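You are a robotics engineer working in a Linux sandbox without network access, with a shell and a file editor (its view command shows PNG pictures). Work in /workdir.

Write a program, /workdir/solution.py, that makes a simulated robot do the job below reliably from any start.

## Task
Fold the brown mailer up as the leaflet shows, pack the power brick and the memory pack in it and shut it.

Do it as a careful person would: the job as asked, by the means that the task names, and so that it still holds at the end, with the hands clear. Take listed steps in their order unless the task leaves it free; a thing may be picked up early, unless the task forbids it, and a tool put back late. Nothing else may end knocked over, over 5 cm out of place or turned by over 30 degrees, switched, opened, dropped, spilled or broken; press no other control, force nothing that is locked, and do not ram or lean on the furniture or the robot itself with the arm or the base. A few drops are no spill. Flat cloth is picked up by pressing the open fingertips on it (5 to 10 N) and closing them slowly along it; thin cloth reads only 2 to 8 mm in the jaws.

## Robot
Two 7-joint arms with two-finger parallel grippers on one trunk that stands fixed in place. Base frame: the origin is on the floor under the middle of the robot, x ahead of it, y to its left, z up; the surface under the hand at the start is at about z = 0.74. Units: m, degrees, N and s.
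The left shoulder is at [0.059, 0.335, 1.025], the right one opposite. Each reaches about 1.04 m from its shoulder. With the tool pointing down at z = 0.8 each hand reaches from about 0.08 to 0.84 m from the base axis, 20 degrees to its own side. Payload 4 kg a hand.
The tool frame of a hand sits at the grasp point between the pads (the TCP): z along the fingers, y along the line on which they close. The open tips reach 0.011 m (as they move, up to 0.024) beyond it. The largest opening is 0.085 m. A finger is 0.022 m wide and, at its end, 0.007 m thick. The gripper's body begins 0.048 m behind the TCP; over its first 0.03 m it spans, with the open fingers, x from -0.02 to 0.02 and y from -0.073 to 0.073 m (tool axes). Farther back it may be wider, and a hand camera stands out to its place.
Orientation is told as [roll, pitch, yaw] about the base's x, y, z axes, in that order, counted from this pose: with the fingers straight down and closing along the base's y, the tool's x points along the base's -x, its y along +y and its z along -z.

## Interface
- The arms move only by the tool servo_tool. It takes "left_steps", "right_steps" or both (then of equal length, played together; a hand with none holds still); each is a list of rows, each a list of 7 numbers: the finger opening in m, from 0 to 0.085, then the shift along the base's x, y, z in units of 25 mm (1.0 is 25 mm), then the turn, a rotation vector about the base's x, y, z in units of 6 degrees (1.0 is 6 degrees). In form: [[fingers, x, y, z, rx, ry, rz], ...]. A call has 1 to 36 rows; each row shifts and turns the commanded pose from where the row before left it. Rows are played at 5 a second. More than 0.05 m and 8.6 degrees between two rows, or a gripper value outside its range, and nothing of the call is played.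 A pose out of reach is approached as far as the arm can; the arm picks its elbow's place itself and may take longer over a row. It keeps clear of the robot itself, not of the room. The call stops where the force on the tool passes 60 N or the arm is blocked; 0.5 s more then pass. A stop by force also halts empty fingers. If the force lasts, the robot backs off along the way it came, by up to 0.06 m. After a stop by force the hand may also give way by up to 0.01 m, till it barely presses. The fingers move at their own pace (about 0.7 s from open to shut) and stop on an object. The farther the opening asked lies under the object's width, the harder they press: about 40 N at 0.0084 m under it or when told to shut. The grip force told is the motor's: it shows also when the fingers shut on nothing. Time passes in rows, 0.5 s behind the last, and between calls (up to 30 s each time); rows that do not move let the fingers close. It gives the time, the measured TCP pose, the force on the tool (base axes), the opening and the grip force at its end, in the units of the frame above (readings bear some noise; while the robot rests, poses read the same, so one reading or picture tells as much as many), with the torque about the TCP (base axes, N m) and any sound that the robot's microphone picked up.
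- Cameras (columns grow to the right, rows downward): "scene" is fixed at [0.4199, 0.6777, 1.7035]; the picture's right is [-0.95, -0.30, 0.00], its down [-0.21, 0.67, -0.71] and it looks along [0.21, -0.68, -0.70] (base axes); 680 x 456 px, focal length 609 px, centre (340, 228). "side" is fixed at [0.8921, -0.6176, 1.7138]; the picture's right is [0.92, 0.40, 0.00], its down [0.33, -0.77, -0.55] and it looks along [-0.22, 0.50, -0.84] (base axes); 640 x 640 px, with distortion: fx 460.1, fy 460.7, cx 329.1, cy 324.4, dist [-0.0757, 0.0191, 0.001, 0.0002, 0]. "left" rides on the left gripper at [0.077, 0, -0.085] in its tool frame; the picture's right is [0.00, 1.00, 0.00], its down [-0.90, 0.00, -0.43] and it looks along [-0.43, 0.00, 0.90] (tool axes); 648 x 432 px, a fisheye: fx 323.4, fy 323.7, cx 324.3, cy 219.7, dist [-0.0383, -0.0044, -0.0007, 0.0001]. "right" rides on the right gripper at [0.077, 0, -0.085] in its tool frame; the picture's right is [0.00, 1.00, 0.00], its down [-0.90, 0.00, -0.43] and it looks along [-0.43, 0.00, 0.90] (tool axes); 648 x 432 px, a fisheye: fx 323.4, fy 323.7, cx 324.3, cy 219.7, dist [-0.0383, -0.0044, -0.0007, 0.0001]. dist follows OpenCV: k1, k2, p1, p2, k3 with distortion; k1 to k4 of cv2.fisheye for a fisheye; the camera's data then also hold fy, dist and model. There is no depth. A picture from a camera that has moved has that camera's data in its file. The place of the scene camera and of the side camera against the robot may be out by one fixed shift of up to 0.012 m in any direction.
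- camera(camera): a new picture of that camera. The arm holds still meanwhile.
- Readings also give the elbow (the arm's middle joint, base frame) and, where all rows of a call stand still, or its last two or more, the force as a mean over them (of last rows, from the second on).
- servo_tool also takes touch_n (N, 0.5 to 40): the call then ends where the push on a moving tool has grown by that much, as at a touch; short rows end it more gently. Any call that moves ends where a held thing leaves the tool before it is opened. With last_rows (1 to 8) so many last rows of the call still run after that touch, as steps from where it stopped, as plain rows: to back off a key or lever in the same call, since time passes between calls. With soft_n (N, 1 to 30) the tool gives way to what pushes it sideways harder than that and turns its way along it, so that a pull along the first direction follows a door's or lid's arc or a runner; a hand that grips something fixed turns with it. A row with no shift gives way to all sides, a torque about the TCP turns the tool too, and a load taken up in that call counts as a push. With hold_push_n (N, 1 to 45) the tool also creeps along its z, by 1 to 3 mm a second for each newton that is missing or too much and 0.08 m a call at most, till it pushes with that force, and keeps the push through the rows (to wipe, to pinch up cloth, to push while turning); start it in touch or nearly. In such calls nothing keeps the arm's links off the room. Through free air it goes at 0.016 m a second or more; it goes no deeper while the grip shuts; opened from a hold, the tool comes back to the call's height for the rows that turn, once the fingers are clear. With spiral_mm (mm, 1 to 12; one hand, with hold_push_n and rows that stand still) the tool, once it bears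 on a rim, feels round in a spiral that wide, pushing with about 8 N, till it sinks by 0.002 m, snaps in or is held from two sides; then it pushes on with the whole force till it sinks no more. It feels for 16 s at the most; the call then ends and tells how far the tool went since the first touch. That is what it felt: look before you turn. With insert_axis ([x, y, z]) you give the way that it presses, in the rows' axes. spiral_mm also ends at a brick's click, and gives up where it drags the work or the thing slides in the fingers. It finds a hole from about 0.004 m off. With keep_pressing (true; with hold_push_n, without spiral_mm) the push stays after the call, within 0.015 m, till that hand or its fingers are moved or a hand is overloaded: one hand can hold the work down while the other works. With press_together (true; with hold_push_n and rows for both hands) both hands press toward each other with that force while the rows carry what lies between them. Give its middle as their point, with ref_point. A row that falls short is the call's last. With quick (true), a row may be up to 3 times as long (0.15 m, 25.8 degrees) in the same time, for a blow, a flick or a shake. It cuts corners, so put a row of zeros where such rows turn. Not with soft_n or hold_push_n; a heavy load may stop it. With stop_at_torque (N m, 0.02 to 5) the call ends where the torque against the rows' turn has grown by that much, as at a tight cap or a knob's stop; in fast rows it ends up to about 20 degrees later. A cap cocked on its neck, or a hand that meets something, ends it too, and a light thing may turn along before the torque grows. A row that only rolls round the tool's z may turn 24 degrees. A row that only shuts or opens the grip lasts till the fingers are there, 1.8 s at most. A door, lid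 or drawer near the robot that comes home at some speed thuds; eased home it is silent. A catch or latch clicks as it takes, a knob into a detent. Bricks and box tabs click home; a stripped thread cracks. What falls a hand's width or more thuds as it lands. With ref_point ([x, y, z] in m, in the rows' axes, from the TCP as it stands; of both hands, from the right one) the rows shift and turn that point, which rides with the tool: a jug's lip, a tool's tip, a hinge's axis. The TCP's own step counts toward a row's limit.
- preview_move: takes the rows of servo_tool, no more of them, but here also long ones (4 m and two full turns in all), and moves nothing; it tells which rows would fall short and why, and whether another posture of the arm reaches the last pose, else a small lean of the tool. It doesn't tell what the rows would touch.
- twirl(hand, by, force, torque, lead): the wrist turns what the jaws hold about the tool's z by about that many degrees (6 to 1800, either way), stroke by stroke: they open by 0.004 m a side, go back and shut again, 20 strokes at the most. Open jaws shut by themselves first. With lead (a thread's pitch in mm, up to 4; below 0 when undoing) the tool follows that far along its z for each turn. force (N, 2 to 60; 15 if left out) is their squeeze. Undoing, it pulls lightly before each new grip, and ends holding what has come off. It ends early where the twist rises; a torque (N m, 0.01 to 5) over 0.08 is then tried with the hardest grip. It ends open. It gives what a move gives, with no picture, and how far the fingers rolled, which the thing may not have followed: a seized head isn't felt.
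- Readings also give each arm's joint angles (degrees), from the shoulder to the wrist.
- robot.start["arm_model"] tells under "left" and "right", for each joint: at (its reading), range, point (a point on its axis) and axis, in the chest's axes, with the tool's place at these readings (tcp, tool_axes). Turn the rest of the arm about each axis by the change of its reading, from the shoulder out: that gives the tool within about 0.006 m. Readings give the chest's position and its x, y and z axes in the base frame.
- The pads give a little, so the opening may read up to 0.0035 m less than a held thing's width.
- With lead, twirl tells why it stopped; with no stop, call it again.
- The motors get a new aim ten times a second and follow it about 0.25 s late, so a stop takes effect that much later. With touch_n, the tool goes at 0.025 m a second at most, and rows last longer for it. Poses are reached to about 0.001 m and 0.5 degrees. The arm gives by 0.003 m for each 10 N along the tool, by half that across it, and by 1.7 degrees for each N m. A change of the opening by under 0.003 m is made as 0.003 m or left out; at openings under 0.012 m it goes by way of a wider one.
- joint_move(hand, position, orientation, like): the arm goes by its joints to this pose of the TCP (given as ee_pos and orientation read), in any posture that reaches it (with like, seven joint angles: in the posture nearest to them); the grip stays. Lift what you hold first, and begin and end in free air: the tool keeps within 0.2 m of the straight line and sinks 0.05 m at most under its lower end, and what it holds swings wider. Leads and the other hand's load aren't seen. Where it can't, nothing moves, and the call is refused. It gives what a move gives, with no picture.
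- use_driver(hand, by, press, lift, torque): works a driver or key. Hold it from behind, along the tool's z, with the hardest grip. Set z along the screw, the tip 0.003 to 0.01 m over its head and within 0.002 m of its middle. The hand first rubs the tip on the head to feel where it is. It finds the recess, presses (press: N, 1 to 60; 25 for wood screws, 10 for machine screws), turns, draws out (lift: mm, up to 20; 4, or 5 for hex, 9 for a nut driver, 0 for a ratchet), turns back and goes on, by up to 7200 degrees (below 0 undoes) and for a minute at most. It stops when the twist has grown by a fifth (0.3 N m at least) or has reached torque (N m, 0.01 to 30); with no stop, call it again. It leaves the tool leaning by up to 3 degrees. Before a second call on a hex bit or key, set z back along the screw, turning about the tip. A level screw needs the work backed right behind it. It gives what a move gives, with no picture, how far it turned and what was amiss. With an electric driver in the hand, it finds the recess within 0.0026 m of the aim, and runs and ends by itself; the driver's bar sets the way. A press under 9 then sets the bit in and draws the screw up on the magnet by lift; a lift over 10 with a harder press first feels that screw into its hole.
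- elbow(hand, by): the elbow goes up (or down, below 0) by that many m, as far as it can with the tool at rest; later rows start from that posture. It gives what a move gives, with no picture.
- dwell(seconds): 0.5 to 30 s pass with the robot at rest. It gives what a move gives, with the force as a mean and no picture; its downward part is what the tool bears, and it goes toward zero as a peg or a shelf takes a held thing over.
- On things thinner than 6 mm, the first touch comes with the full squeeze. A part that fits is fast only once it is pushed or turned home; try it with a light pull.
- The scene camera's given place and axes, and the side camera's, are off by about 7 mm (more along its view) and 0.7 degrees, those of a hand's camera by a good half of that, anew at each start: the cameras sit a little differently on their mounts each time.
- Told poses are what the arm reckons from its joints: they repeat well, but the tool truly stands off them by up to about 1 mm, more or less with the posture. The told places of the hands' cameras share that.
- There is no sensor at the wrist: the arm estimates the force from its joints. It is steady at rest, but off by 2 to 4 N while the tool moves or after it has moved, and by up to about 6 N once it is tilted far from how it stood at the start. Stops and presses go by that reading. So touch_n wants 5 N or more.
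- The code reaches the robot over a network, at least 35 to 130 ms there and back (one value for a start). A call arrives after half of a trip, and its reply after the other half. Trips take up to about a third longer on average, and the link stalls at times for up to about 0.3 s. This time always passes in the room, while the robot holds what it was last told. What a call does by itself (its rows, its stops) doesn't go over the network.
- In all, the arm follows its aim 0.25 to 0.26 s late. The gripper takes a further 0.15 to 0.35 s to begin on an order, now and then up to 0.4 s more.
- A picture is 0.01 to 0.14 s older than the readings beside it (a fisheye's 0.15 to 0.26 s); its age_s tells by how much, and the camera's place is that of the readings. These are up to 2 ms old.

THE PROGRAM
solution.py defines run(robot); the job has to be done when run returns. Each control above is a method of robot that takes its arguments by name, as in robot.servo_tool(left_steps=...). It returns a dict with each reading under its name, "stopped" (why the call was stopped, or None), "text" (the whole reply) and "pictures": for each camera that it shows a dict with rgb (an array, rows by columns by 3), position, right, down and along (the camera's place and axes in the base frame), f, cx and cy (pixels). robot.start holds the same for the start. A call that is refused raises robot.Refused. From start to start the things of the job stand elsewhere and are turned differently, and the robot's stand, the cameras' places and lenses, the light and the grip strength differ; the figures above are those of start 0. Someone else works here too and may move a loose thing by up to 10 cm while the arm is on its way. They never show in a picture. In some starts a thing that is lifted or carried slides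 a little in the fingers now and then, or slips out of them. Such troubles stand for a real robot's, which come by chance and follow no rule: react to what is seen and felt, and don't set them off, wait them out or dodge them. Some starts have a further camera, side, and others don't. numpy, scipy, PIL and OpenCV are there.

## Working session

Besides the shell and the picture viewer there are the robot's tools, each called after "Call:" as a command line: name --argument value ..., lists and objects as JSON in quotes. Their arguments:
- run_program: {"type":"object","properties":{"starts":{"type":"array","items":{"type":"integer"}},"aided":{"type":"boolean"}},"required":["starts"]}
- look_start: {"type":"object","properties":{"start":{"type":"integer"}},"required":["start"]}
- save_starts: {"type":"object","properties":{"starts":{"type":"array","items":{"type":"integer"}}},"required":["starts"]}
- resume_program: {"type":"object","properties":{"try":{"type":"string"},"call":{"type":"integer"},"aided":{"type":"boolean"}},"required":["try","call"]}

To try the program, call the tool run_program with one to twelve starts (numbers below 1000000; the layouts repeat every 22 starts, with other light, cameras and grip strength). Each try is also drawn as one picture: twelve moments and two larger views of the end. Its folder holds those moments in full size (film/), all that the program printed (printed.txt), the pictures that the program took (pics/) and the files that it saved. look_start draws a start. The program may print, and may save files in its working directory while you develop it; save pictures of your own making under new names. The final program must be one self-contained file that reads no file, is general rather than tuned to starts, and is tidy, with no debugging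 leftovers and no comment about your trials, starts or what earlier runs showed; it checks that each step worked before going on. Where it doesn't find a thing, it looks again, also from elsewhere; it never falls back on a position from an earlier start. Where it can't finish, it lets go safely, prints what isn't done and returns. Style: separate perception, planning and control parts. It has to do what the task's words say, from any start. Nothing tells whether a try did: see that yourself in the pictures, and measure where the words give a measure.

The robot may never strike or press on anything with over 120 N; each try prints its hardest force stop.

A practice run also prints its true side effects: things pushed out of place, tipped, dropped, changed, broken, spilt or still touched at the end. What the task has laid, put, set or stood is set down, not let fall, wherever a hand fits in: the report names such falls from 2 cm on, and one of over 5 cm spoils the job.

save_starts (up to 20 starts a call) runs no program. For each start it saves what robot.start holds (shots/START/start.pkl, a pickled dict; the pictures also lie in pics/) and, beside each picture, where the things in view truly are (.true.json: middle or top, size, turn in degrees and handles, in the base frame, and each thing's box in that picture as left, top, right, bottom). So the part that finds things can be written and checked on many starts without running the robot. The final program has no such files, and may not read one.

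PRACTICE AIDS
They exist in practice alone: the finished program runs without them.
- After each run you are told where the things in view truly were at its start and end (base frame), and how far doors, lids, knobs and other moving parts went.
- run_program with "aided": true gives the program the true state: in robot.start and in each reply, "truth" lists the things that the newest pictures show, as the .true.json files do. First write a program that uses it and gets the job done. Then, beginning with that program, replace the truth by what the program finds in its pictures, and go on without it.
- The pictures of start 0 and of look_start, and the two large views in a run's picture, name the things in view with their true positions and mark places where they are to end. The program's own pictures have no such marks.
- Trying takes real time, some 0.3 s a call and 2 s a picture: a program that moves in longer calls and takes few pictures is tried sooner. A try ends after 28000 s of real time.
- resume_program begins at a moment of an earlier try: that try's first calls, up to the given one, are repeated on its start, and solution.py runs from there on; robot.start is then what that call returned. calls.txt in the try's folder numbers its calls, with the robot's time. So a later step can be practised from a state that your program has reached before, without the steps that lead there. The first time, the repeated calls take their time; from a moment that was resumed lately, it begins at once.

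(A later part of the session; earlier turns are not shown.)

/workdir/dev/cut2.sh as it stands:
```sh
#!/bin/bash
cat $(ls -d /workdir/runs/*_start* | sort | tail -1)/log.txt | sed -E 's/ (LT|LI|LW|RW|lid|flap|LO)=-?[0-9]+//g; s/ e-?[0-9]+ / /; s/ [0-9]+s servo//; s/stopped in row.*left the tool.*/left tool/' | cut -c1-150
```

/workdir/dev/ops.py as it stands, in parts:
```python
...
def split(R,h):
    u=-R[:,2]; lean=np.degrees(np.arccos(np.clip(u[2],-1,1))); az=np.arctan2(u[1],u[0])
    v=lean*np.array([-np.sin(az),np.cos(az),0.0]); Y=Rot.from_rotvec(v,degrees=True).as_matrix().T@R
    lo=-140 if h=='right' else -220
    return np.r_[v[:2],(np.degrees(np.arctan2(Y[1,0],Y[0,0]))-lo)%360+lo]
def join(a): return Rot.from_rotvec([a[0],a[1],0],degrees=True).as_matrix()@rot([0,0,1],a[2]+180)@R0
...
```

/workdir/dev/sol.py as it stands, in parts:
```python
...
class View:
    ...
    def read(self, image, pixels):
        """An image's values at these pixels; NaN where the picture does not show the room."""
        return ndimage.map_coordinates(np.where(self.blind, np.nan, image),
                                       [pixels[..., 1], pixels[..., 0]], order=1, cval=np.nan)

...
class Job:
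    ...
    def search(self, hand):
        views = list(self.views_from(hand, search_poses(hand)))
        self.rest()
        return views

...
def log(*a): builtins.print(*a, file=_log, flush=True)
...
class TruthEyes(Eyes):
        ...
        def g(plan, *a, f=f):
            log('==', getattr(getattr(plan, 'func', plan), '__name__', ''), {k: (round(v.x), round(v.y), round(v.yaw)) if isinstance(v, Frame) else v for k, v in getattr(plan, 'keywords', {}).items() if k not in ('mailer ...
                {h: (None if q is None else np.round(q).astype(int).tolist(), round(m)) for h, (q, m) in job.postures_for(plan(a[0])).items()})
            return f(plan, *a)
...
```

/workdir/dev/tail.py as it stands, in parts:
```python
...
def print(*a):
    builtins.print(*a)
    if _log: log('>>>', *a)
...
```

```bash
cd /workdir && cat parts_bak_106/5_job.py
```

```text
# ======================================================================================
# The job
# ======================================================================================

TRIES = 3
PICKS = 16
WALLS = ("back", "front")


class Job:
    """The leaflet's steps in order; each is planned from a fresh look and checked afterward."""

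    def __init__(self, robot):
        self.refused = robot.Refused
        self.arms, self.eyes = Arms(robot), Eyes()
        self.table, self.mailer, self.items, self.last_views = None, None, {}, []

    def stages(self):
        return [("finding the blank and the two things", self.survey),
                ("sliding the blank to the table's edge", self.slide_blank),
                ("raising the front wall", self.raise_front),
                ("raising the back wall", self.raise_back),
                ("folding the ears in", self.fold_ears),
                ("rolling the side walls over the ears", self.roll_side_walls),
                ("packing the two things", self.pack),
                ("folding the lid's wings", self.fold_wings),
                ("shutting the lid", self.shut)]

    # ---- looking

    def watch_poses(self, nearer=0):
        x, y = middle_of(self.mailer) if self.mailer else (540, 20)
        return {hand: watch_pose(hand, (x - nearer, y)) for hand in HANDS}

    def rest(self, nearer=0):
        for hand, pose in self.watch_poses(nearer).items():
            self.arms.play(travel(hand, *way_out(hand, self.arms.aims[hand], self.mailer), pose,
                                  settle=2))

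    def views(self, hands=HANDS):
        return [self.eyes.view(hand, self.arms.picture(hand)) for hand in hands]

    def views_from(self, hand, poses):
        """Pictures from each of the poses in turn."""
        for pose in poses:
            self.arms.play(travel(hand, pose, settle=2))
            yield from self.views([hand])

    def search(self, hand):
        views = list(self.views_from(hand, search_poses(hand)))
        self.rest()
        return views

    def survey(self):
        self.arms.play(Move({hand: [pose] for hand, pose in self.watch_poses().items()},
                            settle=2, travel=True))
        for hand in HANDS:
            self.arms.take_posture(hand, USUAL_POSTURE)
        views = self.views()
        for hand in HANDS:
            views += self.views_from(hand, search_poses(hand))
        self.mailer = self.eyes.find_blank(views)
        if self.mailer is None:
            raise Trouble("the blank is not to be seen")
        for hand in HANDS:
            self.rest()
            views += self.views_from(hand, calibration_poses(hand, middle_of(self.mailer)))
        self.rest()
        self.mailer = self.eyes.calibrate(views, self.mailer)
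        self.table = self.eyes.find_table(views, self.mailer)
        self.arms.wall = self.table.right
        self.last_views = views
        for item in ITEMS:
            self.find(item)

    def look(self, expected=None, nearer=0):
        """Find the mailer anew; `expected` holds the angles of panels that were worked on."""
        self.rest(nearer)
        self.last_views = self.views()
        seen = self.eyes.find_mailer(self.last_views, self.mailer, expected or {})
        if seen is None:
            views = self.last_views + [view for hand in HANDS for view in self.search(hand)]
            seen = self.eyes.find_mailer(views, self.mailer, expected or {})
        if seen is None:
            raise Trouble("the mailer is not to be seen")
        self.mailer = seen

    def find(self, item):
        """Find an item in the last pictures, else in new ones from elsewhere."""
        views = list(self.last_views)
        seen = self.eyes.find_item(views, item, self.mailer)
        for hand in sorted(HANDS, key=lambda hand: item.frame is None or hand != hand_for(item)):
            if seen is None:
                views += self.search(hand)
                seen = self.eyes.find_item(views, item, self.mailer)
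        if seen is None:
            raise Trouble(f"the {item.name} is not to be seen")
        self.items[item.name] = seen
        return seen

    # ---- acting

    def route_of(self, hand, steps):
        return route(steps, hand, self.arms.aims[hand], self.arms.heading(hand))

    def postures_for(self, steps):
        """For each hand, the posture to take first (or None) and the margin that it leaves."""
        return {hand: choose_posture(self.arms.models[hand], hand, self.arms.posture(hand),
                                     self.route_of(hand, steps), self.table) for hand in HANDS}

    def others(self, item):
        return [other for other in self.items.values() if other.name != item.name]

    def feasible(self, steps, item):
        """Whether the arm can follow the steps, and the hand touches nothing but the item."""
        poses = self.route_of(hand_for(item), steps)
        return (room_for_hand(poses, self.mailer, self.others(item)) > 0
                and min(margin for _, margin in self.postures_for(steps).values()) > 15)

    def carry_out(self, plan, subject, look_again):
        """Play `plan(subject)`; at a Look the rest is planned anew from what is seen."""
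        steps = plan(subject)
        try:
            for hand, (posture, _) in self.postures_for(steps).items():
                if posture is not None:
                    self.arms.take_posture(hand, posture)
            for index in range(len(steps)):
                if isinstance(steps[index], Look):
                    subject = look_again(steps[index], subject, self.views([steps[index].hand]))
                    steps = plan(subject)
                else:
                    self.arms.play(steps[index])
        except (Trouble, self.refused) as trouble:
            print(f"Trying again: {trouble}")
            self.arms.withdraw()

    def check_mailer(self, _, mailer, views):
        if not self.eyes.unmoved(views, mailer):
            raise Trouble("the mailer has moved")
        return mailer

    def check_item(self, look, item, views):
        if look.held:
            slid = self.eyes.slide_in_hand(views[0], item, self.arms.measured(look.hand))
            if abs(slid) > 25:
                raise Trouble(f"the {item.name} is held too far from its middle")
            return item._replace(slid=slid)
        seen = self.eyes.find_item(views, item, self.mailer)
        if (seen is None or not seen.frame.near(item.frame, 30, 25)
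                or hand_for(seen) != hand_for(item)):
            raise Trouble(f"the {item.name} has moved")
        return seen

    def work_on_mailer(self, plan, expected=None, goal=None):
        self.carry_out(plan, self.mailer, self.check_mailer)
        self.mailer = self.mailer.at(goal or self.mailer.frame)
        self.look(expected)

    def work_on_item(self, item, plans):
        """Carry out the first of the plans that is feasible; tell if there was one."""
        plan = next((plan for plan in plans if self.feasible(plan(item), item)), None)
        if plan:
            self.carry_out(plan, item, self.check_item)
            self.look()
            self.find(item)
        return plan is not None

    def bring(self, goal, distance=25, turn=10):
        for _ in range(TRIES):
            if self.mailer.frame.near(goal, distance, turn):
                return
            self.work_on_mailer(partial(plan_carry, goal=goal), goal=goal)
        if not self.mailer.frame.near(goal, 2 * distance, 2 * turn):
            raise Trouble("the mailer could not be brought into place")

    def fold(self, plan, place, expected, least):
        """Repeat a fold until each panel in `least` stands at that angle or more."""
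        for tries in range(TRIES + 1):
            if all(self.mailer.angle(panel) >= angle for panel, angle in least.items()):
                return
            if tries < TRIES:
                place()
                self.work_on_mailer(plan, expected)
        raise Trouble(f"the {' and the '.join(least)} did not stay folded")

    # ---- the stages

    def lay_aside(self, item, ground):
        others = [other.corners() for other in self.others(item)]
        place = parking_place(item, FreeRoom(ground + others), self.table)
        plans = [partial(plan_parking, place=place, heading=heading, lean=lean, flip=flip)
                 for lean in (0, 18, -18, 32, -32) for heading in (0, 180) for flip in (0, 180)]
        plans += [partial(plan_drawing_near, lean=lean) for lean in (30, 42, 54)]
        if not self.work_on_item(item, plans):
            raise Trouble(f"the {item.name} is out of reach")

    def slide_blank(self):
        goal, strokes = overhang_frame(self.table), []
        for _ in range(2 * PICKS):
            arrived = overhangs(self.mailer.frame, self.table)
            if arrived or not strokes or not self.mailer.frame.near(strokes[0][1][0], 12, 4):
                strokes = [] if arrived else plan_slide(self.mailer.frame, goal, self.table)
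            passed = [frame for _, frames in strokes for frame in frames]
            ground = folding_ground(passed, self.table)
            room = FreeRoom(ground)
            in_the_way = [item for item in self.items.values() if room.around(item) < 20]
            if in_the_way:
                self.lay_aside(in_the_way[0], ground)
            elif arrived:
                return
            else:
                nooks, frames = strokes.pop(0)
                self.work_on_mailer(partial(plan_stroke, nooks=nooks, frames=frames[1:]),
                                    goal=frames[-1])
                for name, item in self.items.items():
                    seen = self.eyes.find_item(self.last_views, item, self.mailer)
                    self.items[name] = seen or item
        raise Trouble("the blank did not get to the table's edge")

    def raise_front(self):
        def place():
            if self.mailer.angle("front") <= HALF_RAISED:
                self.slide_blank()

        self.fold(plan_front_wall, place, {"front": 79}, {"front": 68})

    def raise_back(self):
        self.fold(plan_back_wall, partial(self.bring, sideways_frame(self.table), 20, 6),
                  {"back": 72}, {"back": 58})

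    def bring_to_work(self):
        self.bring(work_frame(self.table))

    def bring_to_packing(self):
        """A lid that is part way down leaves no room to take hold of the front wall."""
        if self.mailer.angle("lid") < 25:
            self.bring(packing_frame(self.table), 30)

    def fold_ears(self):
        for hand in HANDS[::-1]:
            ears = [f"{hand} {wall} ear" for wall in WALLS]
            self.fold(partial(plan_ears, hand=hand), self.bring_to_work,
                      dict.fromkeys(ears, 86), dict.fromkeys(ears, EAR_SQUARE))

    def roll_side_walls(self):
        for hand in HANDS[::-1]:
            self.fold(partial(plan_outer_wall, hand=hand), self.bring_to_work,
                      {f"{hand} outer": 45, "front": 78}, {f"{hand} outer": 30})
        for hand in HANDS[::-1]:
            self.roll_side_wall(hand)

    def roll_side_wall(self, hand):
        """A wall is home if it stands and both tabs have clicked, or if it keeps looking so."""
        wall = {f"{hand} outer": 90, f"{hand} top": 92, f"{hand} inner": 87}
        clicks, looks_home = self.arms.clicks, 0
        for _ in range(2 * TRIES):
            self.bring_to_work()
            self.work_on_mailer(partial(plan_inner_wall, hand=hand),
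                                {**wall, "front": 90, "back": 90})
            off = max(abs(self.mailer.angle(panel) - angle) for panel, angle in wall.items())
            stands = self.mailer.angle(f"{hand} outer") > 80
            looks_home = looks_home + 1 if stands and off < 28 else 0
            if stands and self.arms.clicks >= clicks + 2 or looks_home == TRIES:
                self.mailer = self.mailer.folded(wall)
                return
        raise Trouble(f"the {hand} side wall did not stay folded")

    def make_room(self, item):
        """Move the box away from an item that lies too close to it, and lay the item aside."""
        frame, gap = self.mailer.frame, self.mailer.frame.y - item.frame.y
        if abs(gap) < 230:
            self.bring(Frame(frame.x, frame.y + np.sign(gap) * min(200, 280 - abs(gap)), frame.yaw))
        self.lay_aside(self.find(item), packing_ground(self.table))

    def put_in(self, item, x):
        """An item that is lost on the way is taken up again; one that lies askew is laid anew."""
        seen_inside = 0
        for _ in range(PICKS):
            self.bring_to_packing()
            item = self.find(item)
            inside = in_box(item, self.mailer)
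            seen_inside += inside
            if stowed(item, self.mailer) or seen_inside > TRIES:
                return item
            plans = [partial(plan_packing, mailer=self.mailer, x=x, heading=heading, lean=lean)
                     for lean in (18, 28) for heading in (0, 180)]
            if not self.work_on_item(item, plans) and not inside:
                self.make_room(item)
        raise Trouble(f"the {item.name} did not get into the box")

    def pack(self):
        self.bring(packing_frame(self.table), 18)
        memory = self.put_in(MEMORY, 16)
        for _ in range(TRIES):
            if self.mailer.frame.local(memory.corners())[:, 0].min() < 16:
                self.work_on_mailer(partial(plan_nudge, memory, x=49))
                memory = self.find(memory)
        self.put_in(BRICK, -16)

    def fold_wings(self):
        for hand in HANDS[::-1]:
            self.fold(partial(plan_wing, hand=hand), self.bring_to_packing,
                      {f"{hand} wing": 91}, {f"{hand} wing": 84})

    def shut(self):
        """The lid is checked from the front, where a flap that was left outside would show."""
        self.fold(plan_flap, self.bring_to_packing, {"flap": 62}, {"flap": 45})
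        for _ in range(TRIES + 1):
            self.bring_to_packing()
            self.carry_out(plan_lid, self.mailer, self.check_mailer)
            self.look({"lid": 90, "flap": 90}, nearer=90)
            if self.mailer.angle("lid") >= 86 and tucked_in(self.mailer):
                return
        raise Trouble("the lid did not stay shut")


def run(robot):
    """Do the stages in order; whatever stops one, the hands let go and move clear."""
    job = Job(robot)
    stages = job.stages()
    for index, (_, stage) in enumerate(stages):
        try:
            stage()
        except Exception as trouble:
            print(f"Stopped: {trouble}. Not done: {', '.join(name for name, _ in stages[index:])}.")
            with suppress(Trouble, robot.Refused):
                job.arms.withdraw()
                job.rest()
            return
    print("The mailer is folded, packed and shut.")
```

```bash
cd /workdir && cat parts_bak_106/4_control.py; ls runs | tail -30; ls runs/106_start166; sed -n 225,262p runs/106_start166/calls.txt | cut -c1-260
```

```text
# ======================================================================================
# Control
# ======================================================================================

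HOLDING_FORCE = 25.0
MOST_ROWS = 36
NEAREST_WALL = -540.0


class Arms:
    """Plays steps on the robot and keeps track of where each hand is told to be."""

    def __init__(self, robot):
        self.robot, self.reading = robot, robot.start
        chest = np.array(robot.start["chest position"]), np.array(robot.start["chest axes"])
        self.models = {hand: Arm(robot.start["arm_model"][hand], *chest) for hand in HANDS}
        self.aims = {hand: self.measured(hand) for hand in HANDS}
        self.grips, self.trails, self.preloads = {}, {}, {}
        self.wall, self.clicks = NEAREST_WALL, 0

    def measured(self, hand):
        turn = Rotation.from_euler("xyz", self.reading[f"{hand}_orientation"], degrees=True)
        return Pose(1000 * np.array(self.reading[f"{hand}_ee_pos"]), turn.as_matrix() @ TOOL_DOWN,
                    1000 * self.reading[f"{hand}_gripper_width"])

    def force(self, hand):
        return np.array(self.reading[f"{hand}_contact_force"])

    def posture(self, hand):
        return np.array(self.reading[f"{hand}_joint angles"])

    def heading(self, hand):
        """The hand's heading, with the whole turns that its wrist has made."""
        aim = self.aims[hand]
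        wound = bearing(wrist_from_shoulder(hand, aim)) + SIDE[hand] * self.posture(hand)[6]
        return wrap(tilt_and_heading(aim.attitude)[2], wound)

    def anchor(self, hand):
        """Count further moves from where the hand really is."""
        self.aims[hand] = self.measured(hand).opened(self.aims[hand].opening)

    def picture(self, camera):
        return self.robot.camera(camera=camera)["pictures"][camera]

    def play(self, step):
        if isinstance(step, Move):
            self.move(step)
        elif isinstance(step, Press):
            self.press(*step)
        elif isinstance(step, Release):
            self.release(*step)
        elif isinstance(step, Gripped):
            self.grips[step.hand], self.trails[step.hand] = step, [self.aims[step.hand]]
            self.check_grips()
        elif isinstance(step, Squeeze):
            self.squeeze(*step)
        elif isinstance(step, Unwedged):
            if self.measured(step.hand).opening > self.aims[step.hand].opening + 7:
                raise Trouble(f"card is wedged in the {step.hand} hand")
        elif isinstance(step, Landed):
            if self.measured(step.hand).point[2] < self.aims[step.hand].point[2] + 3:
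                raise Trouble(f"the {step.hand} hand did not land on the card")
        else:
            self.reading = self.robot.dwell(seconds=step.seconds)

    def move(self, step, most_calls=24):
        """Play a Move, in as many calls as it takes."""
        rest = step
        for _ in range(most_calls):
            rows, _ = rows_of(rest, self.aims, {hand: self.heading(hand) for hand in HANDS})
            count = len(next(iter(rows.values())))
            done = self.servo_clear_of_wall({hand: (poses + poses[-1:] * step.settle)[:MOST_ROWS]
                                             for hand, poses in rows.items()})
            if done == count + step.settle:
                break
            rest = step._replace(travel=False, paths={hand: poses[min(done, count - 1):]
                                                      for hand, poses in rows.items()})
        else:
            raise Trouble("the move keeps being cut short")
        for hand in step.paths if step.travel else ():
            self.anchor(hand)

    def servo_clear_of_wall(self, rows):
        """Play rows until the right elbow comes near the wall, then draw that elbow in."""
        poses = rows.get("right", [])
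        clear = rows_clear_of_wall(self.models["right"], self.posture("right"), poses, self.wall)
        if clear == len(poses):
            return self.servo(rows)
        done = self.servo({hand: poses[:clear] for hand, poses in rows.items()}) if clear else 0
        before = self.reading["right_elbow"][1]
        self.reading = self.robot.elbow(hand="right", by=0.04)
        if self.reading["right_elbow"][1] < before + 0.003:
            raise Trouble("the right arm has no room beside the wall")
        return done

    def servo(self, rows):
        """Play one call; tell how many rows are done."""
        steps = {}
        for hand, poses in rows.items():
            steps[f"{hand}_steps"] = [
                [float(np.clip(pose.opening, 0, 85)) / 1000,
                 *((pose.point - last.point) / 25).tolist(),
                 *(rotation_between(last.attitude, pose.attitude) / 6).tolist()]
                for last, pose in zip([self.aims[hand]] + poses, poses)]
            if poses[-1].opening != self.aims[hand].opening:
                self.grips.pop(hand, None)
        self.reading = self.robot.servo_tool(**steps)
        self.aims.update({hand: poses[-1] for hand, poses in rows.items()})
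        text, stopped = self.reading["text"], self.reading["stopped"]
        last_row = re.search(r"stopped in row (\d+)", text)
        done = int(last_row.group(1)) - 1 if last_row else len(poses) - bool(stopped)
        self.clicks += str(self.reading.get("heard")).count("click")
        for hand in self.grips:
            self.trails[hand] += rows.get(hand, [])[:done]
        shortfalls = [1000 * float(metres) for metres in re.findall(r"short by ([\d.]+) m", text)]
        for hand in HANDS if stopped else rows if shortfalls else ():
            self.anchor(hand)
        self.check_grips()
        if max(shortfalls, default=0) > 6:
            raise Trouble("a pose is out of reach")
        if stopped and "held thing left" not in stopped:
            raise Trouble(stopped)
        for hand, preload in self.preloads.items() if stopped else ():
            self.move(move(hand, self.aims[hand].shifted(preload), stride=8, settle=1))
        return done

    def check_grips(self):
        for hand, least, most in list(self.grips.values()):
            if not least <= self.measured(hand).opening <= most:
                del self.grips[hand]
                raise Trouble(f"the {hand} hand does not hold what it should")

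    def squeeze(self, hand, most, shakes=8):
        """Card that sticks on the pads slips on when the hand is shaken a little."""
        aim = self.aims[hand]
        for _ in range(shakes):
            if self.measured(hand).opening > most:
                self.move(move(hand, *[aim.raised(4)] * 2, aim, settle=4))

    def press(self, hand, pose):
        idle, aim = self.force(hand), pose.raised(-8)
        self.move(move(hand, aim, stride=6, settle=2))
        for _ in range(2):
            push = self.force(hand) - idle
            aim = aim.shifted(np.r_[push[:2] / 2, (push[2] - HOLDING_FORCE) / 1.6])
            self.move(move(hand, aim, stride=5, settle=2))
            if abs(self.measured(hand).point[2] - pose.point[2]) > 8:
                raise Trouble(f"the {hand} hand did not land on the card")
        self.preloads[hand] = aim.point - self.measured(hand).point

    def release(self, hand, height):
        self.preloads.pop(hand, None)
        pose = self.measured(hand).opened(self.aims[hand].opening)
        self.move(move(hand, pose.raised(3), pose.raised(20), stride=10))
        self.move(move(hand, pose.raised(height), stride=30))

    def take_posture(self, hand, posture, halvings=2):
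        """Swing the elbow with the hand at rest; a swing that is refused is made in two halves."""
        aim = self.aims[hand]
        angles = Rotation.from_matrix(aim.attitude @ TOOL_DOWN).as_euler("xyz", degrees=True)
        try:
            self.reading = self.robot.joint_move(
                hand=hand, position=(aim.point / 1000).tolist(), orientation=angles.tolist(),
                like=np.asarray(posture, float).tolist())
            self.anchor(hand)
        except self.robot.Refused:
            if not halvings:
                raise
            for goal in ((self.posture(hand) + posture) / 2, posture):
                self.take_posture(hand, goal, halvings - 1)

    def withdraw(self):
        """Put back what is gripped and draw both hands back, one that holds down last."""
        for hand in list(self.grips):
            with suppress(Trouble):
                self.move(move(hand, *self.trails[hand][::-1], settle=1))
        holding, self.grips, self.preloads = list(self.preloads), {}, {}
        for hand in sorted(HANDS, key=holding.__contains__):
            pose = self.measured(hand)
            if pose.point[2] < TABLE_TOP + 290:
                gripping = pose.opening > self.aims[hand].opening + 1.5
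                pose = pose.opened(pose.opening + 12 * gripping)
                with suppress(Trouble):
                    self.move(move(hand, pose, settle=3))
                    self.move(move(hand, pose.backed(90), stride=20))
102_start156
102_start157
102_start158
102_start159
103_start154
104_start154
105_start139
106_start160
106_start161
106_start162
106_start163
106_start164
106_start165
106_start166
106_start167
106_start168
106_start169
106_start170
106_start171
107_start166
108_start166
109_start166
110_start166
111_start166
112_start166
113_start166
114_start166
115_start166
116_start166
117_start166
calls.txt
film
film.png
pics
printed.txt
solution.py
225 568.9 s servo_tool
226 574.5 s servo_tool
227 580.1 s servo_tool
228 580.1 s camera
229 580.2 s camera
230 586.1 s joint_move
231 591.8 s servo_tool
232 593.6 s servo_tool
233 594.9 s servo_tool
234 596.0 s servo_tool
235 596.1 s camera
236 604.2 s servo_tool
237 605.1 s servo_tool
238 610.5 s servo_tool
239 611.5 s servo_tool
240 612.8 s servo_tool
241 613.9 s servo_tool
242 615.1 s servo_tool
243 616.6 s servo_tool
244 618.4 s servo_tool
245 620.0 s servo_tool
246 621.0 s servo_tool
247 622.0 s servo_tool
248 623.0 s servo_tool
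249 624.0 s servo_tool
250 625.5 s servo_tool
251 631.0 s dwell
252 632.4 s servo_tool
253 633.9 s servo_tool
254 635.7 s servo_tool
255 637.0 s servo_tool
256 638.0 s servo_tool
257 639.4 s servo_tool
258 640.8 s servo_tool
259 642.5 s servo_tool
260 643.8 s servo_tool
261 644.9 s servo_tool
262 647.5 s servo_tool
```

```bash
cd /workdir && cat dev/ecommon.py; echo ------; cat dev/e166d.py; echo ------; cat dev/e166f.py; echo -----; cat dev/tail.py
```

```text
def seen_before(run, name):
    _, looks = pickle.load(open(f'/workdir/dev/chain_{run}.pkl', 'rb'))
    u, f, a, _ = [l for l in looks if l[0][-1] == name][0]
    return Mailer(Frame(*f), a)
def roll(job, spy, steps):
    for hand, (posture, _) in job.postures_for(steps).items():
        if posture is not None: job.arms.take_posture(hand, posture)
    for i, step in enumerate(steps):
        if isinstance(step, Look): spy.camera(camera='right'); continue
        job.arms.play(step)
------
def seen_before(run, name):
    _, looks = pickle.load(open(f'/workdir/dev/chain_{run}.pkl', 'rb'))
    u, f, a, _ = [l for l in looks if l[0][-1] == name][0]
    return Mailer(Frame(*f), a)
def roll(job, spy, steps):
    for hand, (posture, _) in job.postures_for(steps).items():
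        if posture is not None: job.arms.take_posture(hand, posture)
    for i, step in enumerate(steps):
        if isinstance(step, Look): spy.camera(camera='right'); continue
        job.arms.play(step)
def run(robot):
    spy, job = setup2(robot, '106_start166')
    job.mailer = seen_before('106_start166', '322_right')
    log('true', fmt(true_mailer(spy))); log('seen', fmt(job.mailer))
    roll(job, spy, plan_inner_wall(job.mailer, 'right'))
    log('end', fmt(true_mailer(spy)))
------
def seen_before(run, name):
    _, looks = pickle.load(open(f'/workdir/dev/chain_{run}.pkl', 'rb'))
    u, f, a, _ = [l for l in looks if l[0][-1] == name][0]
    return Mailer(Frame(*f), a)
def roll(job, spy, steps):
    for hand, (posture, _) in job.postures_for(steps).items():
        if posture is not None: job.arms.take_posture(hand, posture)
    for i, step in enumerate(steps):
        if isinstance(step, Look): spy.camera(camera='right'); continue
        job.arms.play(step)
def run(robot):
    spy, job = setup2(robot, '106_start166')
    job.mailer = seen_before('106_start166', '370_right')
    log('true', fmt(true_mailer(spy))); log('seen', fmt(job.mailer))
    roll(job, spy, plan_inner_wall(job.mailer, 'right'))
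    log('end', fmt(true_mailer(spy)))
-----


# ---------------------------------------------------------------- development tail
import os, json, pickle, time, builtins, traceback, inspect
_log = open('log.txt', 'w') if '/runs/' in os.getcwd() else None
def log(*a): builtins.print(*a, file=_log, flush=True)
def print(*a):
    builtins.print(*a)
    if _log: log('>>>', *a)
TRUE_NAMES = {'front wall': 'front', 'back wall': 'back', 'lid': 'lid', 'tuck flap': 'flap'}
for _h in HANDS:
    TRUE_NAMES.update({f'{_h} front ear': f'{_h} front ear', f'{_h} back ear': f'{_h} back ear', f'{_h} lid wing': f'{_h} wing',
                       f'{_h} outer wall': f'{_h} outer', f'{_h} wall top': f'{_h} top', f'{_h} inner wall': f'{_h} inner'})
def short(n): return ''.join(w[0] for w in n.split()).upper() if ' ' in n else n
def fmt(m): return f"({m.frame.x:.1f},{m.frame.y:.1f},{m.frame.yaw:.1f}) " + ' '.join(f'{short(k)}={v:.0f}' for k, v in m.angles.items() if abs(v) > 1.5)
class Spy:
    """Logs every call and keeps the truth."""
    def __init__(s, robot):
        s.robot, s.Refused, s.n, s.truth, s.last = robot, robot.Refused, 0, {}, robot.start
        start = robot.start
        if 'left_ee_pos' not in start: start = dict(robot.dwell(seconds=0.5))
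        if 'arm_model' not in start:
            k = int(os.getcwd().split('start')[-1].split('_')[0].split('/')[0]) if _log else 0
            start = dict(start, arm_model=pickle.load(open(f'/workdir/shots/{k % 22}/start.pkl', 'rb'))['arm_model'])
        s.start = s.last = start; s.note(start); s.looks = []
    def note(s, r):
        for t in r.get('truth') or []: s.truth[t['name'].replace('brown mailer ', '')] = dict(t, n=s.n)
    def mailer(s):
        m = s.truth['brown mailer']; A = [(0, 0)]; B = [m['centre'][:2]]
        for n, p in {'right outer wall': (103.3, 0), 'front wall': (0, -61.4), 'back wall': (0, 61.4), 'left outer wall': (-103.3, 0)}.items():
            t = s.truth.get(n)
            if t and t['n'] == m['n']: A.append(p); B.append(t['pivot'][:2])
        A = np.array(A, float); B = np.array(B) * 1000; yaw = m['yaw']
        if len(A) >= 4:
            a = A - A.mean(0); b = B - B.mean(0)
            yaw += np.clip(wrap(np.degrees(np.arctan2(np.sum(a[:, 0] * b[:, 1] - a[:, 1] * b[:, 0]), np.sum(a * b))) - yaw), -0.5, 0.5)
        c = B.mean(0) - rotation(UP * yaw)[:2, :2] @ A.mean(0)
        angles = {v: s.truth[k]['now'] for k, v in TRUE_NAMES.items() if k in s.truth}
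        for w, sg in (('front', -1), ('back', 1)):
            for h in HANDS:
                e = s.truth.get(f'{h} {w} ear')
                if e and e['n'] > s.truth.get(w + ' wall', {'n': -1})['n'] and abs(e['axis'][2]) > 0.6:
                    up = np.array(e['axis']) * np.sign(e['axis'][2])
                    angles[w] = 90 - np.degrees(np.arcsin(up @ Frame(*c, yaw).vector([0, sg, 0])))
        return Mailer(Frame(*c, yaw), angles)
    def __getattr__(s, name):
        f = getattr(s.robot, name)
        def call(**kw):
            try: r = f(**kw)
            except s.Refused as e: log('   REFUSED', name, e); raise
            s.n += 1; s.note(r)
            if name == 'camera':
                if _log and s.truth:
                    with open('looks.jsonl', 'a') as o: o.write(json.dumps({'n': s.n, 'camera': kw['camera'], 'truth': s.truth, 'hands': {k: v for k, v in s.last.items() if k.split('_', 1)[-1] in ('ee_pos', 'orientation', 'gripper_width', 'joint angles')}}) + '\n')
                return r
            if _log:
                with open('calls.jsonl', 'a') as o: o.write(json.dumps({'n': s.n, 'name': name, 'kw': kw, 'r': {k: v for k, v in r.items() if k.split('_', 1)[-1] in ('ee_pos', 'orientation', 'gripper_width', 'joint angles', 'elbow', 'contact_force', 'stopped', 't')}, 'keys': [k for k in r if k not in s.start]}, default=lambda x: np.asarray(x).tolist()) + '\n')
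            s.last = r; o = f"[{s.n}] {r['t']:.0f}s {name[:5]}"
            M = s.mailer() if 'brown mailer' in s.truth else None
            F = M.frame if M else BASE
            for h in HANDS:
                if h + '_steps' in kw or kw.get('hand') == h:
                    R = Rotation.from_euler('xyz', r[h + '_orientation'], degrees=True).as_matrix() @ TOOL_DOWN
                    p = F.local(np.array(r[h + '_ee_pos']) * 1000 + R[:, 2] * fingertip_reach(r[h + '_gripper_width'] * 1000))
                    o += f" {h[0].upper()}{len(kw.get(h + '_steps', ''))}({p[0]:.0f},{p[1]:.0f},{p[2]:.0f}) f{np.round(np.array(r[h + '_contact_force']) @ F.axes).astype(int).tolist()} g{r[h + '_gripper_width'] * 1000:.0f} e{r[h + '_elbow'][1] * 1000:.0f}".replace(', ', ',')
            if M:
                t = fmt(M) + (f" tilt{s.truth['brown mailer']['tilt']}" if s.truth['brown mailer'].get('tilt') else '')
                new = [w for w in t.split() if w not in getattr(s, 'words_', None) or []] if 'words_' in s.__dict__ else t.split()
                s.words_ = t.split(); o += ' | ' + ' '.join(new)
            if _log: log(o)
            known = ('hardest press', 'stops so far', 'mean force', 'still pressing', 'ee_pos', 'orientation', 'contact_force', 'torque', 'gripper_', 'joint angles', 'elbow', 'chest', 't:')
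            for l in r['text'].split('\n'):
                if not any(k in l.split(':')[0] + ':' for k in known) and 'allow a turn' not in l and l not in ('taken', ''): log('   !', l[:200])
            return r
        return call
TABLES = json.load(open('/workdir/dev/tables.json')) if os.path.exists('/workdir/dev/tables.json') else {}
def err(a, b, k=1): return f'[{a.x - b.x:+.1f} {a.y - b.y:+.1f} {wrap(k * (a.yaw - b.yaw)) / k:+.1f}]'
class TruthEyes(Eyes):
    """TRUTH 1: the truth steers, 2: only compared."""
    spy = None; layout = 0
    def calibrate(s, views, blank):
        m = Eyes.calibrate(s, views, blank); t = s.spy.mailer(); log('  calibrated', err(m.frame, t.frame), json.dumps({h: np.round(v, 3).tolist() for h, v in s.mounts.items()})); return t if TRUTH == 1 else m
    def find_table(s, views, blank):
        t = Eyes.find_table(s, views, blank) if views else Table(*TABLES[str(s.layout)]); log('  table', np.round(t, 1).tolist()); return t
    def find_mailer(s, views, mailer, expected):
        t = s.spy.mailer()
        if _log:
            with open('finds.jsonl', 'a') as o: o.write(json.dumps({'n': s.spy.n, 'views': len(views), 'frame': [mailer.frame.x, mailer.frame.y, mailer.frame.yaw], 'angles': mailer.angles, 'expected': expected, 'mounts': {h: v.tolist() for h, v in s.mounts.items()}}) + '\n')
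        if TRUTH == 1: log('  look', fmt(t)); return t
        m = Eyes.find_mailer(s, views, mailer, expected)
        if m is None: log('  look', fmt(t), 'NONE'); return m
        log('  look', fmt(t), f'q{outline_shown(views, m):.2f}', 'ERR', err(m.frame, t.frame), ' '.join(f'{short(k)}{m.angle(k) - v:+.0f}' for k, v in t.angles.items() if abs(m.angle(k) - v) > 2.5)); return m
    def unmoved(s, views, mailer):
        if _log:
            with open('finds.jsonl', 'a') as o: o.write(json.dumps({'n': s.spy.n, 'views': 1, 'frame': [mailer.frame.x, mailer.frame.y, mailer.frame.yaw], 'angles': mailer.angles, 'expected': {}, 'mounts': {h: v.tolist() for h, v in s.mounts.items()}}) + '\n')
        ok = Eyes.unmoved(s, views, mailer); log('  unmoved', ok, err(mailer.frame, s.spy.mailer().frame)); return ok
    def slide_in_hand(s, view, item, pose):
        d = Eyes.slide_in_hand(s, view, item, pose); t = s.spy.truth[item.name]
        true = (np.array(t['centre']) * 1000 - pose.backed(-fingertip_reach(item.width)).point)
        log('  slid', round(d, 1), 'true', round(true @ unit(pose.attitude[:, 0] * (1, 1, 0)), 1), 'z', round(true[2], 1), t.get('tilt') or ''); return d
    def find_item(s, views, item, mailer):
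        seen = Eyes.find_item(s, views, item, mailer) if views else None
        t = s.spy.truth.get(item.name)
        if t is None: log('  item', item.name, 'no truth', seen and (seen.frame.x, seen.frame.y)); return seen
        true = item.at(Frame(t['centre'][0] * 1000, t['centre'][1] * 1000, wrap(2 * t['yaw'], 2 * item.frame.yaw if item.frame else 0) / 2))
        log('  item', item.name, t['centre'], t['yaw'], t.get('tilt') or '', 'ERR', seen and err(seen.frame, true.frame, 2), np.round(getattr(s, 'score', 0), 2), 'narrow' if seen and seen.width < 30 else '')
        return true if TRUTH == 1 else seen
def layout_of_run():
    return int(re.search(r'start(\d+)', os.getcwd()).group(1)) % 22
def logged(job):
    for name in ('carry_out',):
        f = getattr(job, name)
        def g(plan, *a, f=f):
            log('==', getattr(getattr(plan, 'func', plan), '__name__', ''), {k: (round(v.x), round(v.y), round(v.yaw)) if isinstance(v, Frame) else v for k, v in getattr(plan, 'keywords', {}).items() if k not in ('mailer', 'nooks', 'frames')},
                {h: (None if q is None else np.round(q).astype(int).tolist(), round(m)) for h, (q, m) in job.postures_for(plan(a[0])).items()})
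            return f(plan, *a)
        setattr(job, name, g)
    return job
def run(robot, layout=None):
    spy = Spy(robot); job = logged(Job(spy)); t0 = time.time()
    if TRUTH:
        job.eyes = TruthEyes(); job.eyes.spy = spy; job.eyes.layout = layout_of_run() if layout is None else layout
    stages = job.stages()
    try:
        if FIRST:
            job.table = job.eyes.find_table(None, None); job.arms.wall = job.table.right; job.mailer = spy.mailer(); job.items = {i.name: job.eyes.find_item(None, i, None) for i in ITEMS if i.name in spy.truth}; job.look()
        for name, stage in stages[FIRST:LAST]:
            log('#####', name, f'real {time.time() - t0:.0f}s'); stage()
        log('##### END', f'real {time.time() - t0:.0f}s', fmt(job.mailer))
    except Exception:
        log(traceback.format_exc()); log('##### FAILED', f'real {time.time() - t0:.0f}s')
    return job
```

```bash
cd /workdir && for r in $(ls runs | sed 's/_start.*//' | sort -u | tail -60); do n=$(ls -d runs/${r}_* | wc -l); l=$(ls runs/${r}_*/log.txt 2>/dev/null | wc -l); echo -n "$r:$n/$l "; done; echo; for r in 107 108 109 110 111 112; do echo "== $r"; grep -c . runs/${r}_start166/log.txt; done; cat runs/107_start166/log.txt | sed -E 's/ (LT|LI|LW|RW|lid|flap|LO)=-?[0-9]+//g; s/ e-?[0-9]+ / /; s/ [0-9]+s servo//' | cut -c1-150 | tail -52
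```

```text
058:1/1 059:1/1 060:1/1 061:1/1 062:1/1 063:1/1 064:1/1 065:1/1 066:1/1 067:1/1 068:1/1 069:4/4 070:7/7 071:1/1 072:1/1 073:1/1 074:1/1 075:1/1 076:1/1 077:1/1 078:12/12 079:12/0 080:1/1 081:1/1 082:1/1 083:1/1 084:12/12 085:1/1 086:1/1 087:12/0 088:12/0 089:1/1 090:1/1 091:1/1 092:1/1 093:1/1 094:12/0 095:1/1 096:1/1 097:1/1 098:1/1 099:1/1 100:1/1 101:1/1 102:12/0 103:1/1 104:1/1 105:1/1 106:12/0 107:1/1 108:1/1 109:1/1 110:1/1 111:1/1 112:1/1 113:1/1 114:1/1 115:1/1 116:1/1 117:1/1 
== 107
134
== 108
124
== 109
24
== 110
25
== 111
23
== 112
50
-- 26 Move
[78] L5(-103,-14,67) f[0,1,5] g64 | LFE=86 LBE=84 RFE=85
   SNAP (559.3,59.0,-91.0) front=79 back=76 LFE=86 LBE=84 RFE=85 RBE=86 RO=50 RT=42 RI=61
-- 27 Move
[81] R10(83,-15,49) f[2,0,4] g53 | (559.1,59.1,-90.6) front=80 RFE=102 RBE=111 RO=61 RT=49 RI=64
   ! stopped in row 10 (right hand): the held thing left the tool; the commanded pose is now the measured one
[82] R2(83,-15,45) f[2,2,5] g52 | front=81 RFE=103 RBE=112 RO=62
   SNAP (559.1,59.1,-90.6) front=81 back=76 LFE=86 LBE=84 RFE=103 RBE=112 RO=62 RT=49 RI=64
-- 28 Move
[85] L4(-103,-13,64) f[-1,-1,8] g64 | front=86 RFE=86
   SNAP (559.1,59.1,-90.6) front=86 back=76 LFE=86 LBE=84 RFE=86 RBE=112 RO=62 RT=49 RI=64
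-- 29 Move
[88] R6(88,-14,37) f[7,-5,32] g46 | RFE=85 RBE=105 RO=55 RT=81 RI=32
   SNAP (559.1,59.1,-90.6) front=86 back=76 LFE=86 LBE=84 RFE=85 RBE=105 RO=55 RT=81 RI=32
-- 30 Move
[91] R3(89,-14,35) f[8,-7,35] g47 | RFE=84 RBE=102 RO=53 RT=100 RI=11
   SNAP (559.1,59.1,-90.6) front=86 back=76 LFE=86 LBE=84 RFE=84 RBE=101 RO=53 RT=102 RI=8
-- 31 Move
[94] R13(97,-14,31) f[6,-6,30] g48 | (559.6,59.3,-90.8) front=87 RBE=88 RO=45 RT=93 RI=22
   SNAP (559.6,59.3,-90.8) front=87 back=76 LFE=86 LBE=84 RFE=84 RBE=88 RO=45 RT=93 RI=22
-- 32 Squeeze
[97] R7(98,-14,31) f[6,-5,28] g48 | (559.8,59.3,-90.6) RBE=89 RO=44
[98] R7(98,-14,30) f[6,-6,28] g48 | RT=94
[99] R7(99,-14,30) f[7,-5,27] g48 | RBE=90 RO=43
[100] R7(99,-14,29) f[7,-5,27] g48 | 
[101] R7(100,-14,29) f[7,-5,27] g48 | (559.8,59.6,-90.5) RT=95
[102] R7(100,-14,29) f[7,-4,25] g48 | front=88 RO=42
[103] R7(100,-14,29) f[7,-4,26] g48 | RFE=85 RBE=91 RI=23
[104] R7(100,-14,29) f[7,-4,26] g48 | 
   SNAP (559.8,59.6,-90.5) front=88 back=76 LFE=86 LBE=84 RFE=85 RBE=91 RO=42 RT=95 RI=23
-- 33 Move
[107] R6(99,-15,44) f[1,-3,7] g79 | front=87 RFE=84 RBE=80 RO=36 RT=77 RI=44
   SNAP (559.8,59.6,-90.5) front=87 back=76 LFE=86 LBE=84 RFE=84 RBE=80 RO=36 RT=77 RI=44
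-- 34 Move
[110] R4(98,-17,161) f[2,0,0] g76 | (559.8,59.7,-90.5) front=88 back=85 RT=57 RI=31
   SNAP (559.8,59.7,-90.5) front=88 back=85 LFE=86 LBE=84 RFE=84 RBE=80 RO=36 RT=57 RI=31
-- 35 Move
[113] R5(95,-17,158) f[1,0,0] g0 | 
   SNAP (559.8,59.7,-90.5) front=88 back=85 LFE=86 LBE=84 RFE=84 RBE=80 RO=36 RT=57 RI=31
-- 36 Move
[116] R4(95,-18,75) f[0,0,0] g0 | (560.0,59.7,-90.0) RO=40
   SNAP (560.0,59.7,-90.0) front=88 back=85 LFE=86 LBE=84 RFE=84 RBE=80 RO=40 RT=57 RI=31
-- 37 Move
[119] R8(95,-18,57) f[1,-1,1] g0 | RO=33 RT=62 RI=36
   SNAP (560.0,59.7,-90.0) front=88 back=85 LFE=86 LBE=84 RFE=84 RBE=80 RO=33 RT=62 RI=36
-- 38 Move
[122] R2(96,-18,131) f[2,1,1] g0 | (560.1,59.9,-90.0) RFE=83 RT=57 RI=31
   SNAP (560.1,59.9,-90.0) front=88 back=85 LFE=86 LBE=84 RFE=83 RBE=80 RO=33 RT=57 RI=31
-- 39 Release
[125] L3(-102,-14,82) f[0,0,0] g63 | front=79
[126] L4(-102,-13,192) f[0,0,0] g62 | (559.5,59.8,-90.0) RO=40
   SNAP (559.5,59.8,-90.0) front=79 back=85 LFE=86 LBE=84 RFE=83 RBE=80 RO=40 RT=57 RI=31
```

```bash
cd /workdir && diff <(sed -n '/^def on_ears/,/^WING_ATT/p' parts_bak_078/2_planning.py) <(sed -n '/^def on_ears/,/^WING_ATT/p' parts_bak_106/2_planning.py) | head -60; python - <<'E'
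import glob,re
for d in sorted(glob.glob('/workdir/runs/084_*'))+sorted(glob.glob('/workdir/runs/078_*')):
    L=open(d+'/log.txt').read().split('\n')
    idx=[i for i,l in enumerate(L) if l.startswith('== plan_inner_wall')]
    if not idx: continue
    st={}
    out=[]
    for i,l in enumerate(L):
        for k,v in re.findall(r'(\w+)=(-?\d+)',l.split('|')[-1]) if '|' in l else []: st[k]=int(v)
        if i>idx[0] and (len(idx)<2 or i<idx[1]):
            m=re.search(r' L(\d+)\((-?\d+),(-?\d+),(-?\d+)\) f\[(.*?)\] g(\d+)',l)
            if m and 55<int(m[4])<75 and int(m[6])>30: last=f"L y{m[3]} z{m[4]} f[{m[5]}] g{m[6]} F{st.get('front')} B{st.get('back')}"; out.append(last)
    print(d[-12:],len(idx),' | '.join(out[-3:]))
E
```

```text
58c58
<         """The outer finger raises a wall that is bent already; the bent part is between the jaws."""
---
>         """The outer finger raises a wall that is bent already, the bend between the jaws."""
91c91,92
<                  *([Release(other, 100), *plan_brace(mailer, other)] if leaning else []), *brace(-1),
---
>                  *([Release(other, 100), *plan_brace(mailer, other)] if leaning else []),
>                  *brace(-1),
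105c106
<         move(hand, clear, settle=5), move(hand, clear.backed(140)),
---
>         Squeeze(hand, 12), move(hand, clear, settle=5), move(hand, clear.backed(140)),
110a112
> # For each angle of the fold: the hand's heading, its lean, and which way it leans.
/084_start48 2 L y2 z67 f[-1,1,2] g63 F78 B67 | L y2 z68 f[-2,0,3] g63 F78 B67 | L y4 z66 f[-1,1,11] g64 F78 B67
/084_start49 2 L y0 z68 f[1,2,0] g62 F78 B68 | L y1 z68 f[0,1,3] g62 F78 B68 | L y2 z65 f[0,2,8] g64 F89 B68
/084_start50 4 L y-1 z67 f[0,0,0] g62 F78 B68 | L y-2 z67 f[0,0,0] g62 F78 B68 | L y-0 z65 f[0,-1,7] g64 F90 B68
/084_start51 2 L y-4 z67 f[0,1,-1] g62 F78 B67 | L y-4 z67 f[0,0,-1] g62 F78 B67 | L y-3 z65 f[-1,0,8] g63 F89 B67
/084_start52 2 L y-4 z67 f[-2,0,0] g60 F78 B68 | L y-4 z67 f[-2,0,0] g63 F78 B68 | L y-3 z64 f[-1,0,6] g64 F83 B68
/084_start53 2 L y-3 z67 f[0,0,0] g61 F78 B68 | L y-3 z67 f[0,0,0] g61 F78 B68 | L y-3 z63 f[0,1,6] g63 F85 B68
/084_start54 2 L y-2 z67 f[-2,-2,0] g63 F78 B68 | L y-2 z68 f[0,-2,2] g63 F78 B68 | L y-1 z65 f[-3,-3,8] g64 F78 B68
/084_start55 2 L y1 z67 f[-1,0,-1] g62 F77 B68 | L y1 z67 f[-1,0,-1] g62 F77 B68 | L y3 z66 f[-1,2,7] g63 F77 B68
/084_start56 2 L y-2 z66 f[2,1,2] g53 F78 B68 | L y-2 z68 f[2,2,3] g63 F78 B68 | L y-1 z65 f[1,2,7] g65 F78 B68
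/084_start57 2 L y-0 z67 f[-1,0,0] g62 F77 B68 | L y-0 z67 f[-1,0,0] g62 F77 B68 | L y1 z66 f[-2,1,9] g63 F88 B68
/084_start58 3 L y2 z67 f[0,1,0] g63 F78 B68 | L y2 z67 f[0,1,0] g63 F78 B68 | L y4 z66 f[0,1,10] g64 F89 B68
/084_start59 2 L y-3 z67 f[0,2,1] g62 F78 B68 | L y-3 z67 f[0,2,1] g62 F78 B68 | L y-3 z64 f[0,1,8] g62 F78 B68
/078_start22 2 L y-0 z67 f[0,0,-1] g62 F78 B68 | L y-0 z67 f[0,0,-1] g62 F78 B68 | L y2 z66 f[-2,0,8] g64 F78 B68
/078_start23 2 L y-1 z67 f[-1,2,-1] g63 F79 B68 | L y0 z67 f[0,2,0] g63 F79 B68 | L y1 z65 f[-2,0,8] g64 F85 B68
/078_start24 2 L y-2 z67 f[-1,1,1] g62 F78 B68 | L y-2 z67 f[-1,1,1] g62 F78 B68 | L y1 z65 f[0,1,7] g63 F83 B68
/078_start25 2 L y1 z67 f[2,2,-1] g61 F78 B68 | L y1 z67 f[2,2,0] g61 F78 B68 | L y3 z66 f[0,3,8] g63 F78 B68
/078_start26 2 L y-0 z67 f[0,-1,0] g62 F78 B68 | L y-0 z68 f[1,-1,-1] g62 F78 B68 | L y1 z65 f[1,-2,8] g64 F85 B68
/078_start27 2 L y-0 z67 f[0,0,-1] g63 F78 B68 | L y-0 z67 f[0,0,0] g60 F78 B68 | L y2 z65 f[-1,1,8] g63 F78 B68
/078_start28 2 L y-1 z68 f[0,0,0] g63 F78 B67 | L y-0 z68 f[-1,-1,3] g63 F78 B67 | L y1 z65 f[-1,-1,9] g64 F85 B67
/078_start29 2 L y-3 z67 f[-1,1,3] g62 F77 B68 | L y-3 z67 f[-1,1,3] g62 F77 B68 | L y-2 z64 f[-1,1,10] g63 F90 B68
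/078_start30 2 L y-2 z65 f[-1,1,2] g53 F78 B68 | L y-2 z67 f[-1,1,0] g63 F78 B68 | L y-3 z65 f[-1,0,8] g64 F88 B68
/078_start31 2 L y0 z67 f[0,2,0] g63 F79 B68 | L y-1 z68 f[1,2,2] g63 F79 B68 | L y0 z64 f[-1,0,9] g65 F90 B68
/078_start32 2 L y-1 z67 f[0,-1,0] g62 F78 B68 | L y-1 z67 f[0,-1,0] g62 F78 B68 | L y-1 z64 f[-1,0,8] g64 F88 B68
/078_start33 2 L y-2 z66 f[0,0,1] g61 F77 B67 | L y-1 z67 f[-1,0,1] g61 F77 B67 | L y1 z66 f[-1,-1,9] g62 F90 B67
```

```bash
cd /workdir && cat runs/108_start166/log.txt | sed -E 's/ (LT|LI|LW|RW|lid|flap|LO)=-?[0-9]+//g; s/ e-?[0-9]+ / /; s/ [0-9]+s servo//' | grep -v '^--' | grep -v SNAP | cut -c1-130 | head -70; cat dev/e166c.py | tail -25
```

```text
true (550.7,60.0,-89.0) LFE=87 RFE=85 RBE=85 RO=44
seen (549.4,58.7,-89.1) front=79 back=68 LFE=85 LBE=83 RFE=85 RBE=84 RO=46
[4] 586s joint R0(209,-18,270) f[1,-1,2] g0 | (550.7,60.0,-89.0) LFE=87 RFE=85 RBE=85 RO=44
[5] L22(-56,-9,17) f[0,0,0] g0 | (550.6,60.0,-89.1) front=79 back=68 LBE=87
[6] L6(-57,-10,3) f[-2,-3,16] g0 | (550.8,59.8,-89.5)
[7] L4(-57,-10,3) f[-2,-5,26] g0 | 
[8] L3(-57,-10,3) f[0,-1,23] g0 | 
[9] R36(255,-9,66) f[0,-1,0] g56 | front=78
[10] R2(255,-9,66) f[1,0,1] g56 | 
[11] R24(90,-9,81) f[1,1,4] g56 | RFE=106 RBE=106 RO=93 RT=52 RI=19
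[14] R2(92,-9,81) f[0,0,5] g56 | RFE=98 RBE=102 RO=92 RI=20
[17] L4(-57,-10,23) f[0,1,1] g0 | 
[18] L3(-57,-10,101) f[0,1,1] g0 | (550.8,59.9,-89.4) RFE=97 RI=21
[21] L3(-101,5,121) f[0,1,1] g85 | (551.0,60.0,-89.0)
[24] L5(-99,4,84) f[1,-1,1] g85 | RBE=101 RI=22
[27] L6(-99,8,69) f[1,1,12] g87 | RFE=98 RBE=100 RO=91
[32] L2(-99,5,63) f[1,1,8] g83 | LFE=88 RFE=90 RBE=92 RO=90 RT=54 RI=21
[35] L2(-99,2,62) f[1,-1,7] g74 | RBE=90 RT=55
[38] L2(-99,0,61) f[1,-1,9] g66 | RI=20
[41] L2(-99,0,59) f[0,1,7] g58 | LBE=86 RT=56
[44] L2(-99,-1,58) f[-1,1,7] g50 | 
[47] 633s dwell | 
[50] L4(-100,-2,74) f[1,1,1] g48 | LFE=86 LBE=85
   ! stopped in row 4 (left hand): the held thing left the tool; the commanded pose is now the measured one
[51] L1(-100,-2,81) f[0,0,1] g48 | RI=19
[54] L5(-100,-3,81) f[0,1,2] g85 | 
[57] L6(-99,1,66) f[-1,0,12] g87 | 
[62] L2(-99,1,65) f[0,1,12] g81 | LFE=87 LBE=86
[65] L2(-99,0,65) f[0,0,11] g80 | LFE=88
[68] L2(-99,1,64) f[-1,-1,13] g71 | 
[71] L2(-99,-0,64) f[0,-1,14] g67 | RI=18
[74] L2(-99,-0,64) f[-1,-1,15] g63 | LBE=87
[77] L5(-100,-2,67) f[0,2,-1] g61 | LFE=87 LBE=86
   ! stopped in row 5 (left hand): the held thing left the tool; the commanded pose is now the measured one
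[78] L3(-100,-2,67) f[0,2,-1] g61 | 
[81] R10(86,-9,45) f[0,2,4] g49 | (550.8,60.4,-89.5) front=85 LFE=86 RT=72 RI=56
[84] L4(-99,-1,64) f[-1,1,7] g62 | (551.0,60.3,-89.0) RT=74 RI=54
[87] R6(89,-9,21) f[0,1,3] g36 | (550.8,60.4,-89.5) front=89 RO=89 RT=96 RI=57
[90] R3(91,-10,15) f[1,0,2] g32 | front=90 RT=98 RI=61
[93] R13(100,-10,15) f[2,1,5] g9 | (551.6,59.7,-89.2) LFE=85 LBE=84 RO=90 RT=71 RI=109
[98] R6(101,-10,23) f[2,0,1] g76 | RT=76 RI=103
[101] R4(101,-10,163) f[2,1,1] g76 | (551.6,59.7,-89.3) back=89 RT=77
[104] R5(98,-10,161) f[0,0,1] g0 | 
[107] R4(98,-10,76) f[1,-2,2] g0 | (551.7,59.7,-89.0) RI=102
[110] R8(97,-10,70) f[4,-3,24] g0 | RT=93 RI=88
   ! heard: click, click
[113] R2(97,-10,130) f[2,-1,1] g0 | (551.6,59.7,-89.2) RT=92
[116] L3(-100,-3,84) f[1,0,0] g61 | (552.0,59.7,-89.0)
[117] L4(-100,-3,194) f[0,1,2] g61 | (551.7,59.6,-89.4)
def run(robot):
    spy, job = setup2(robot, '106_start166')
    log(robot.start.get('text'))
    for c in ('scene', 'side', 'left', 'right'): spy.camera(camera=c)
    log('true', fmt(spy.mailer()))
    for h in HANDS:
        m = job.arms.measured(h); log(h, np.round(spy.mailer().frame.local(m.backed(-fingertip_reach(m.opening)).point), 1), m.opening, job.arms.force(h))
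```

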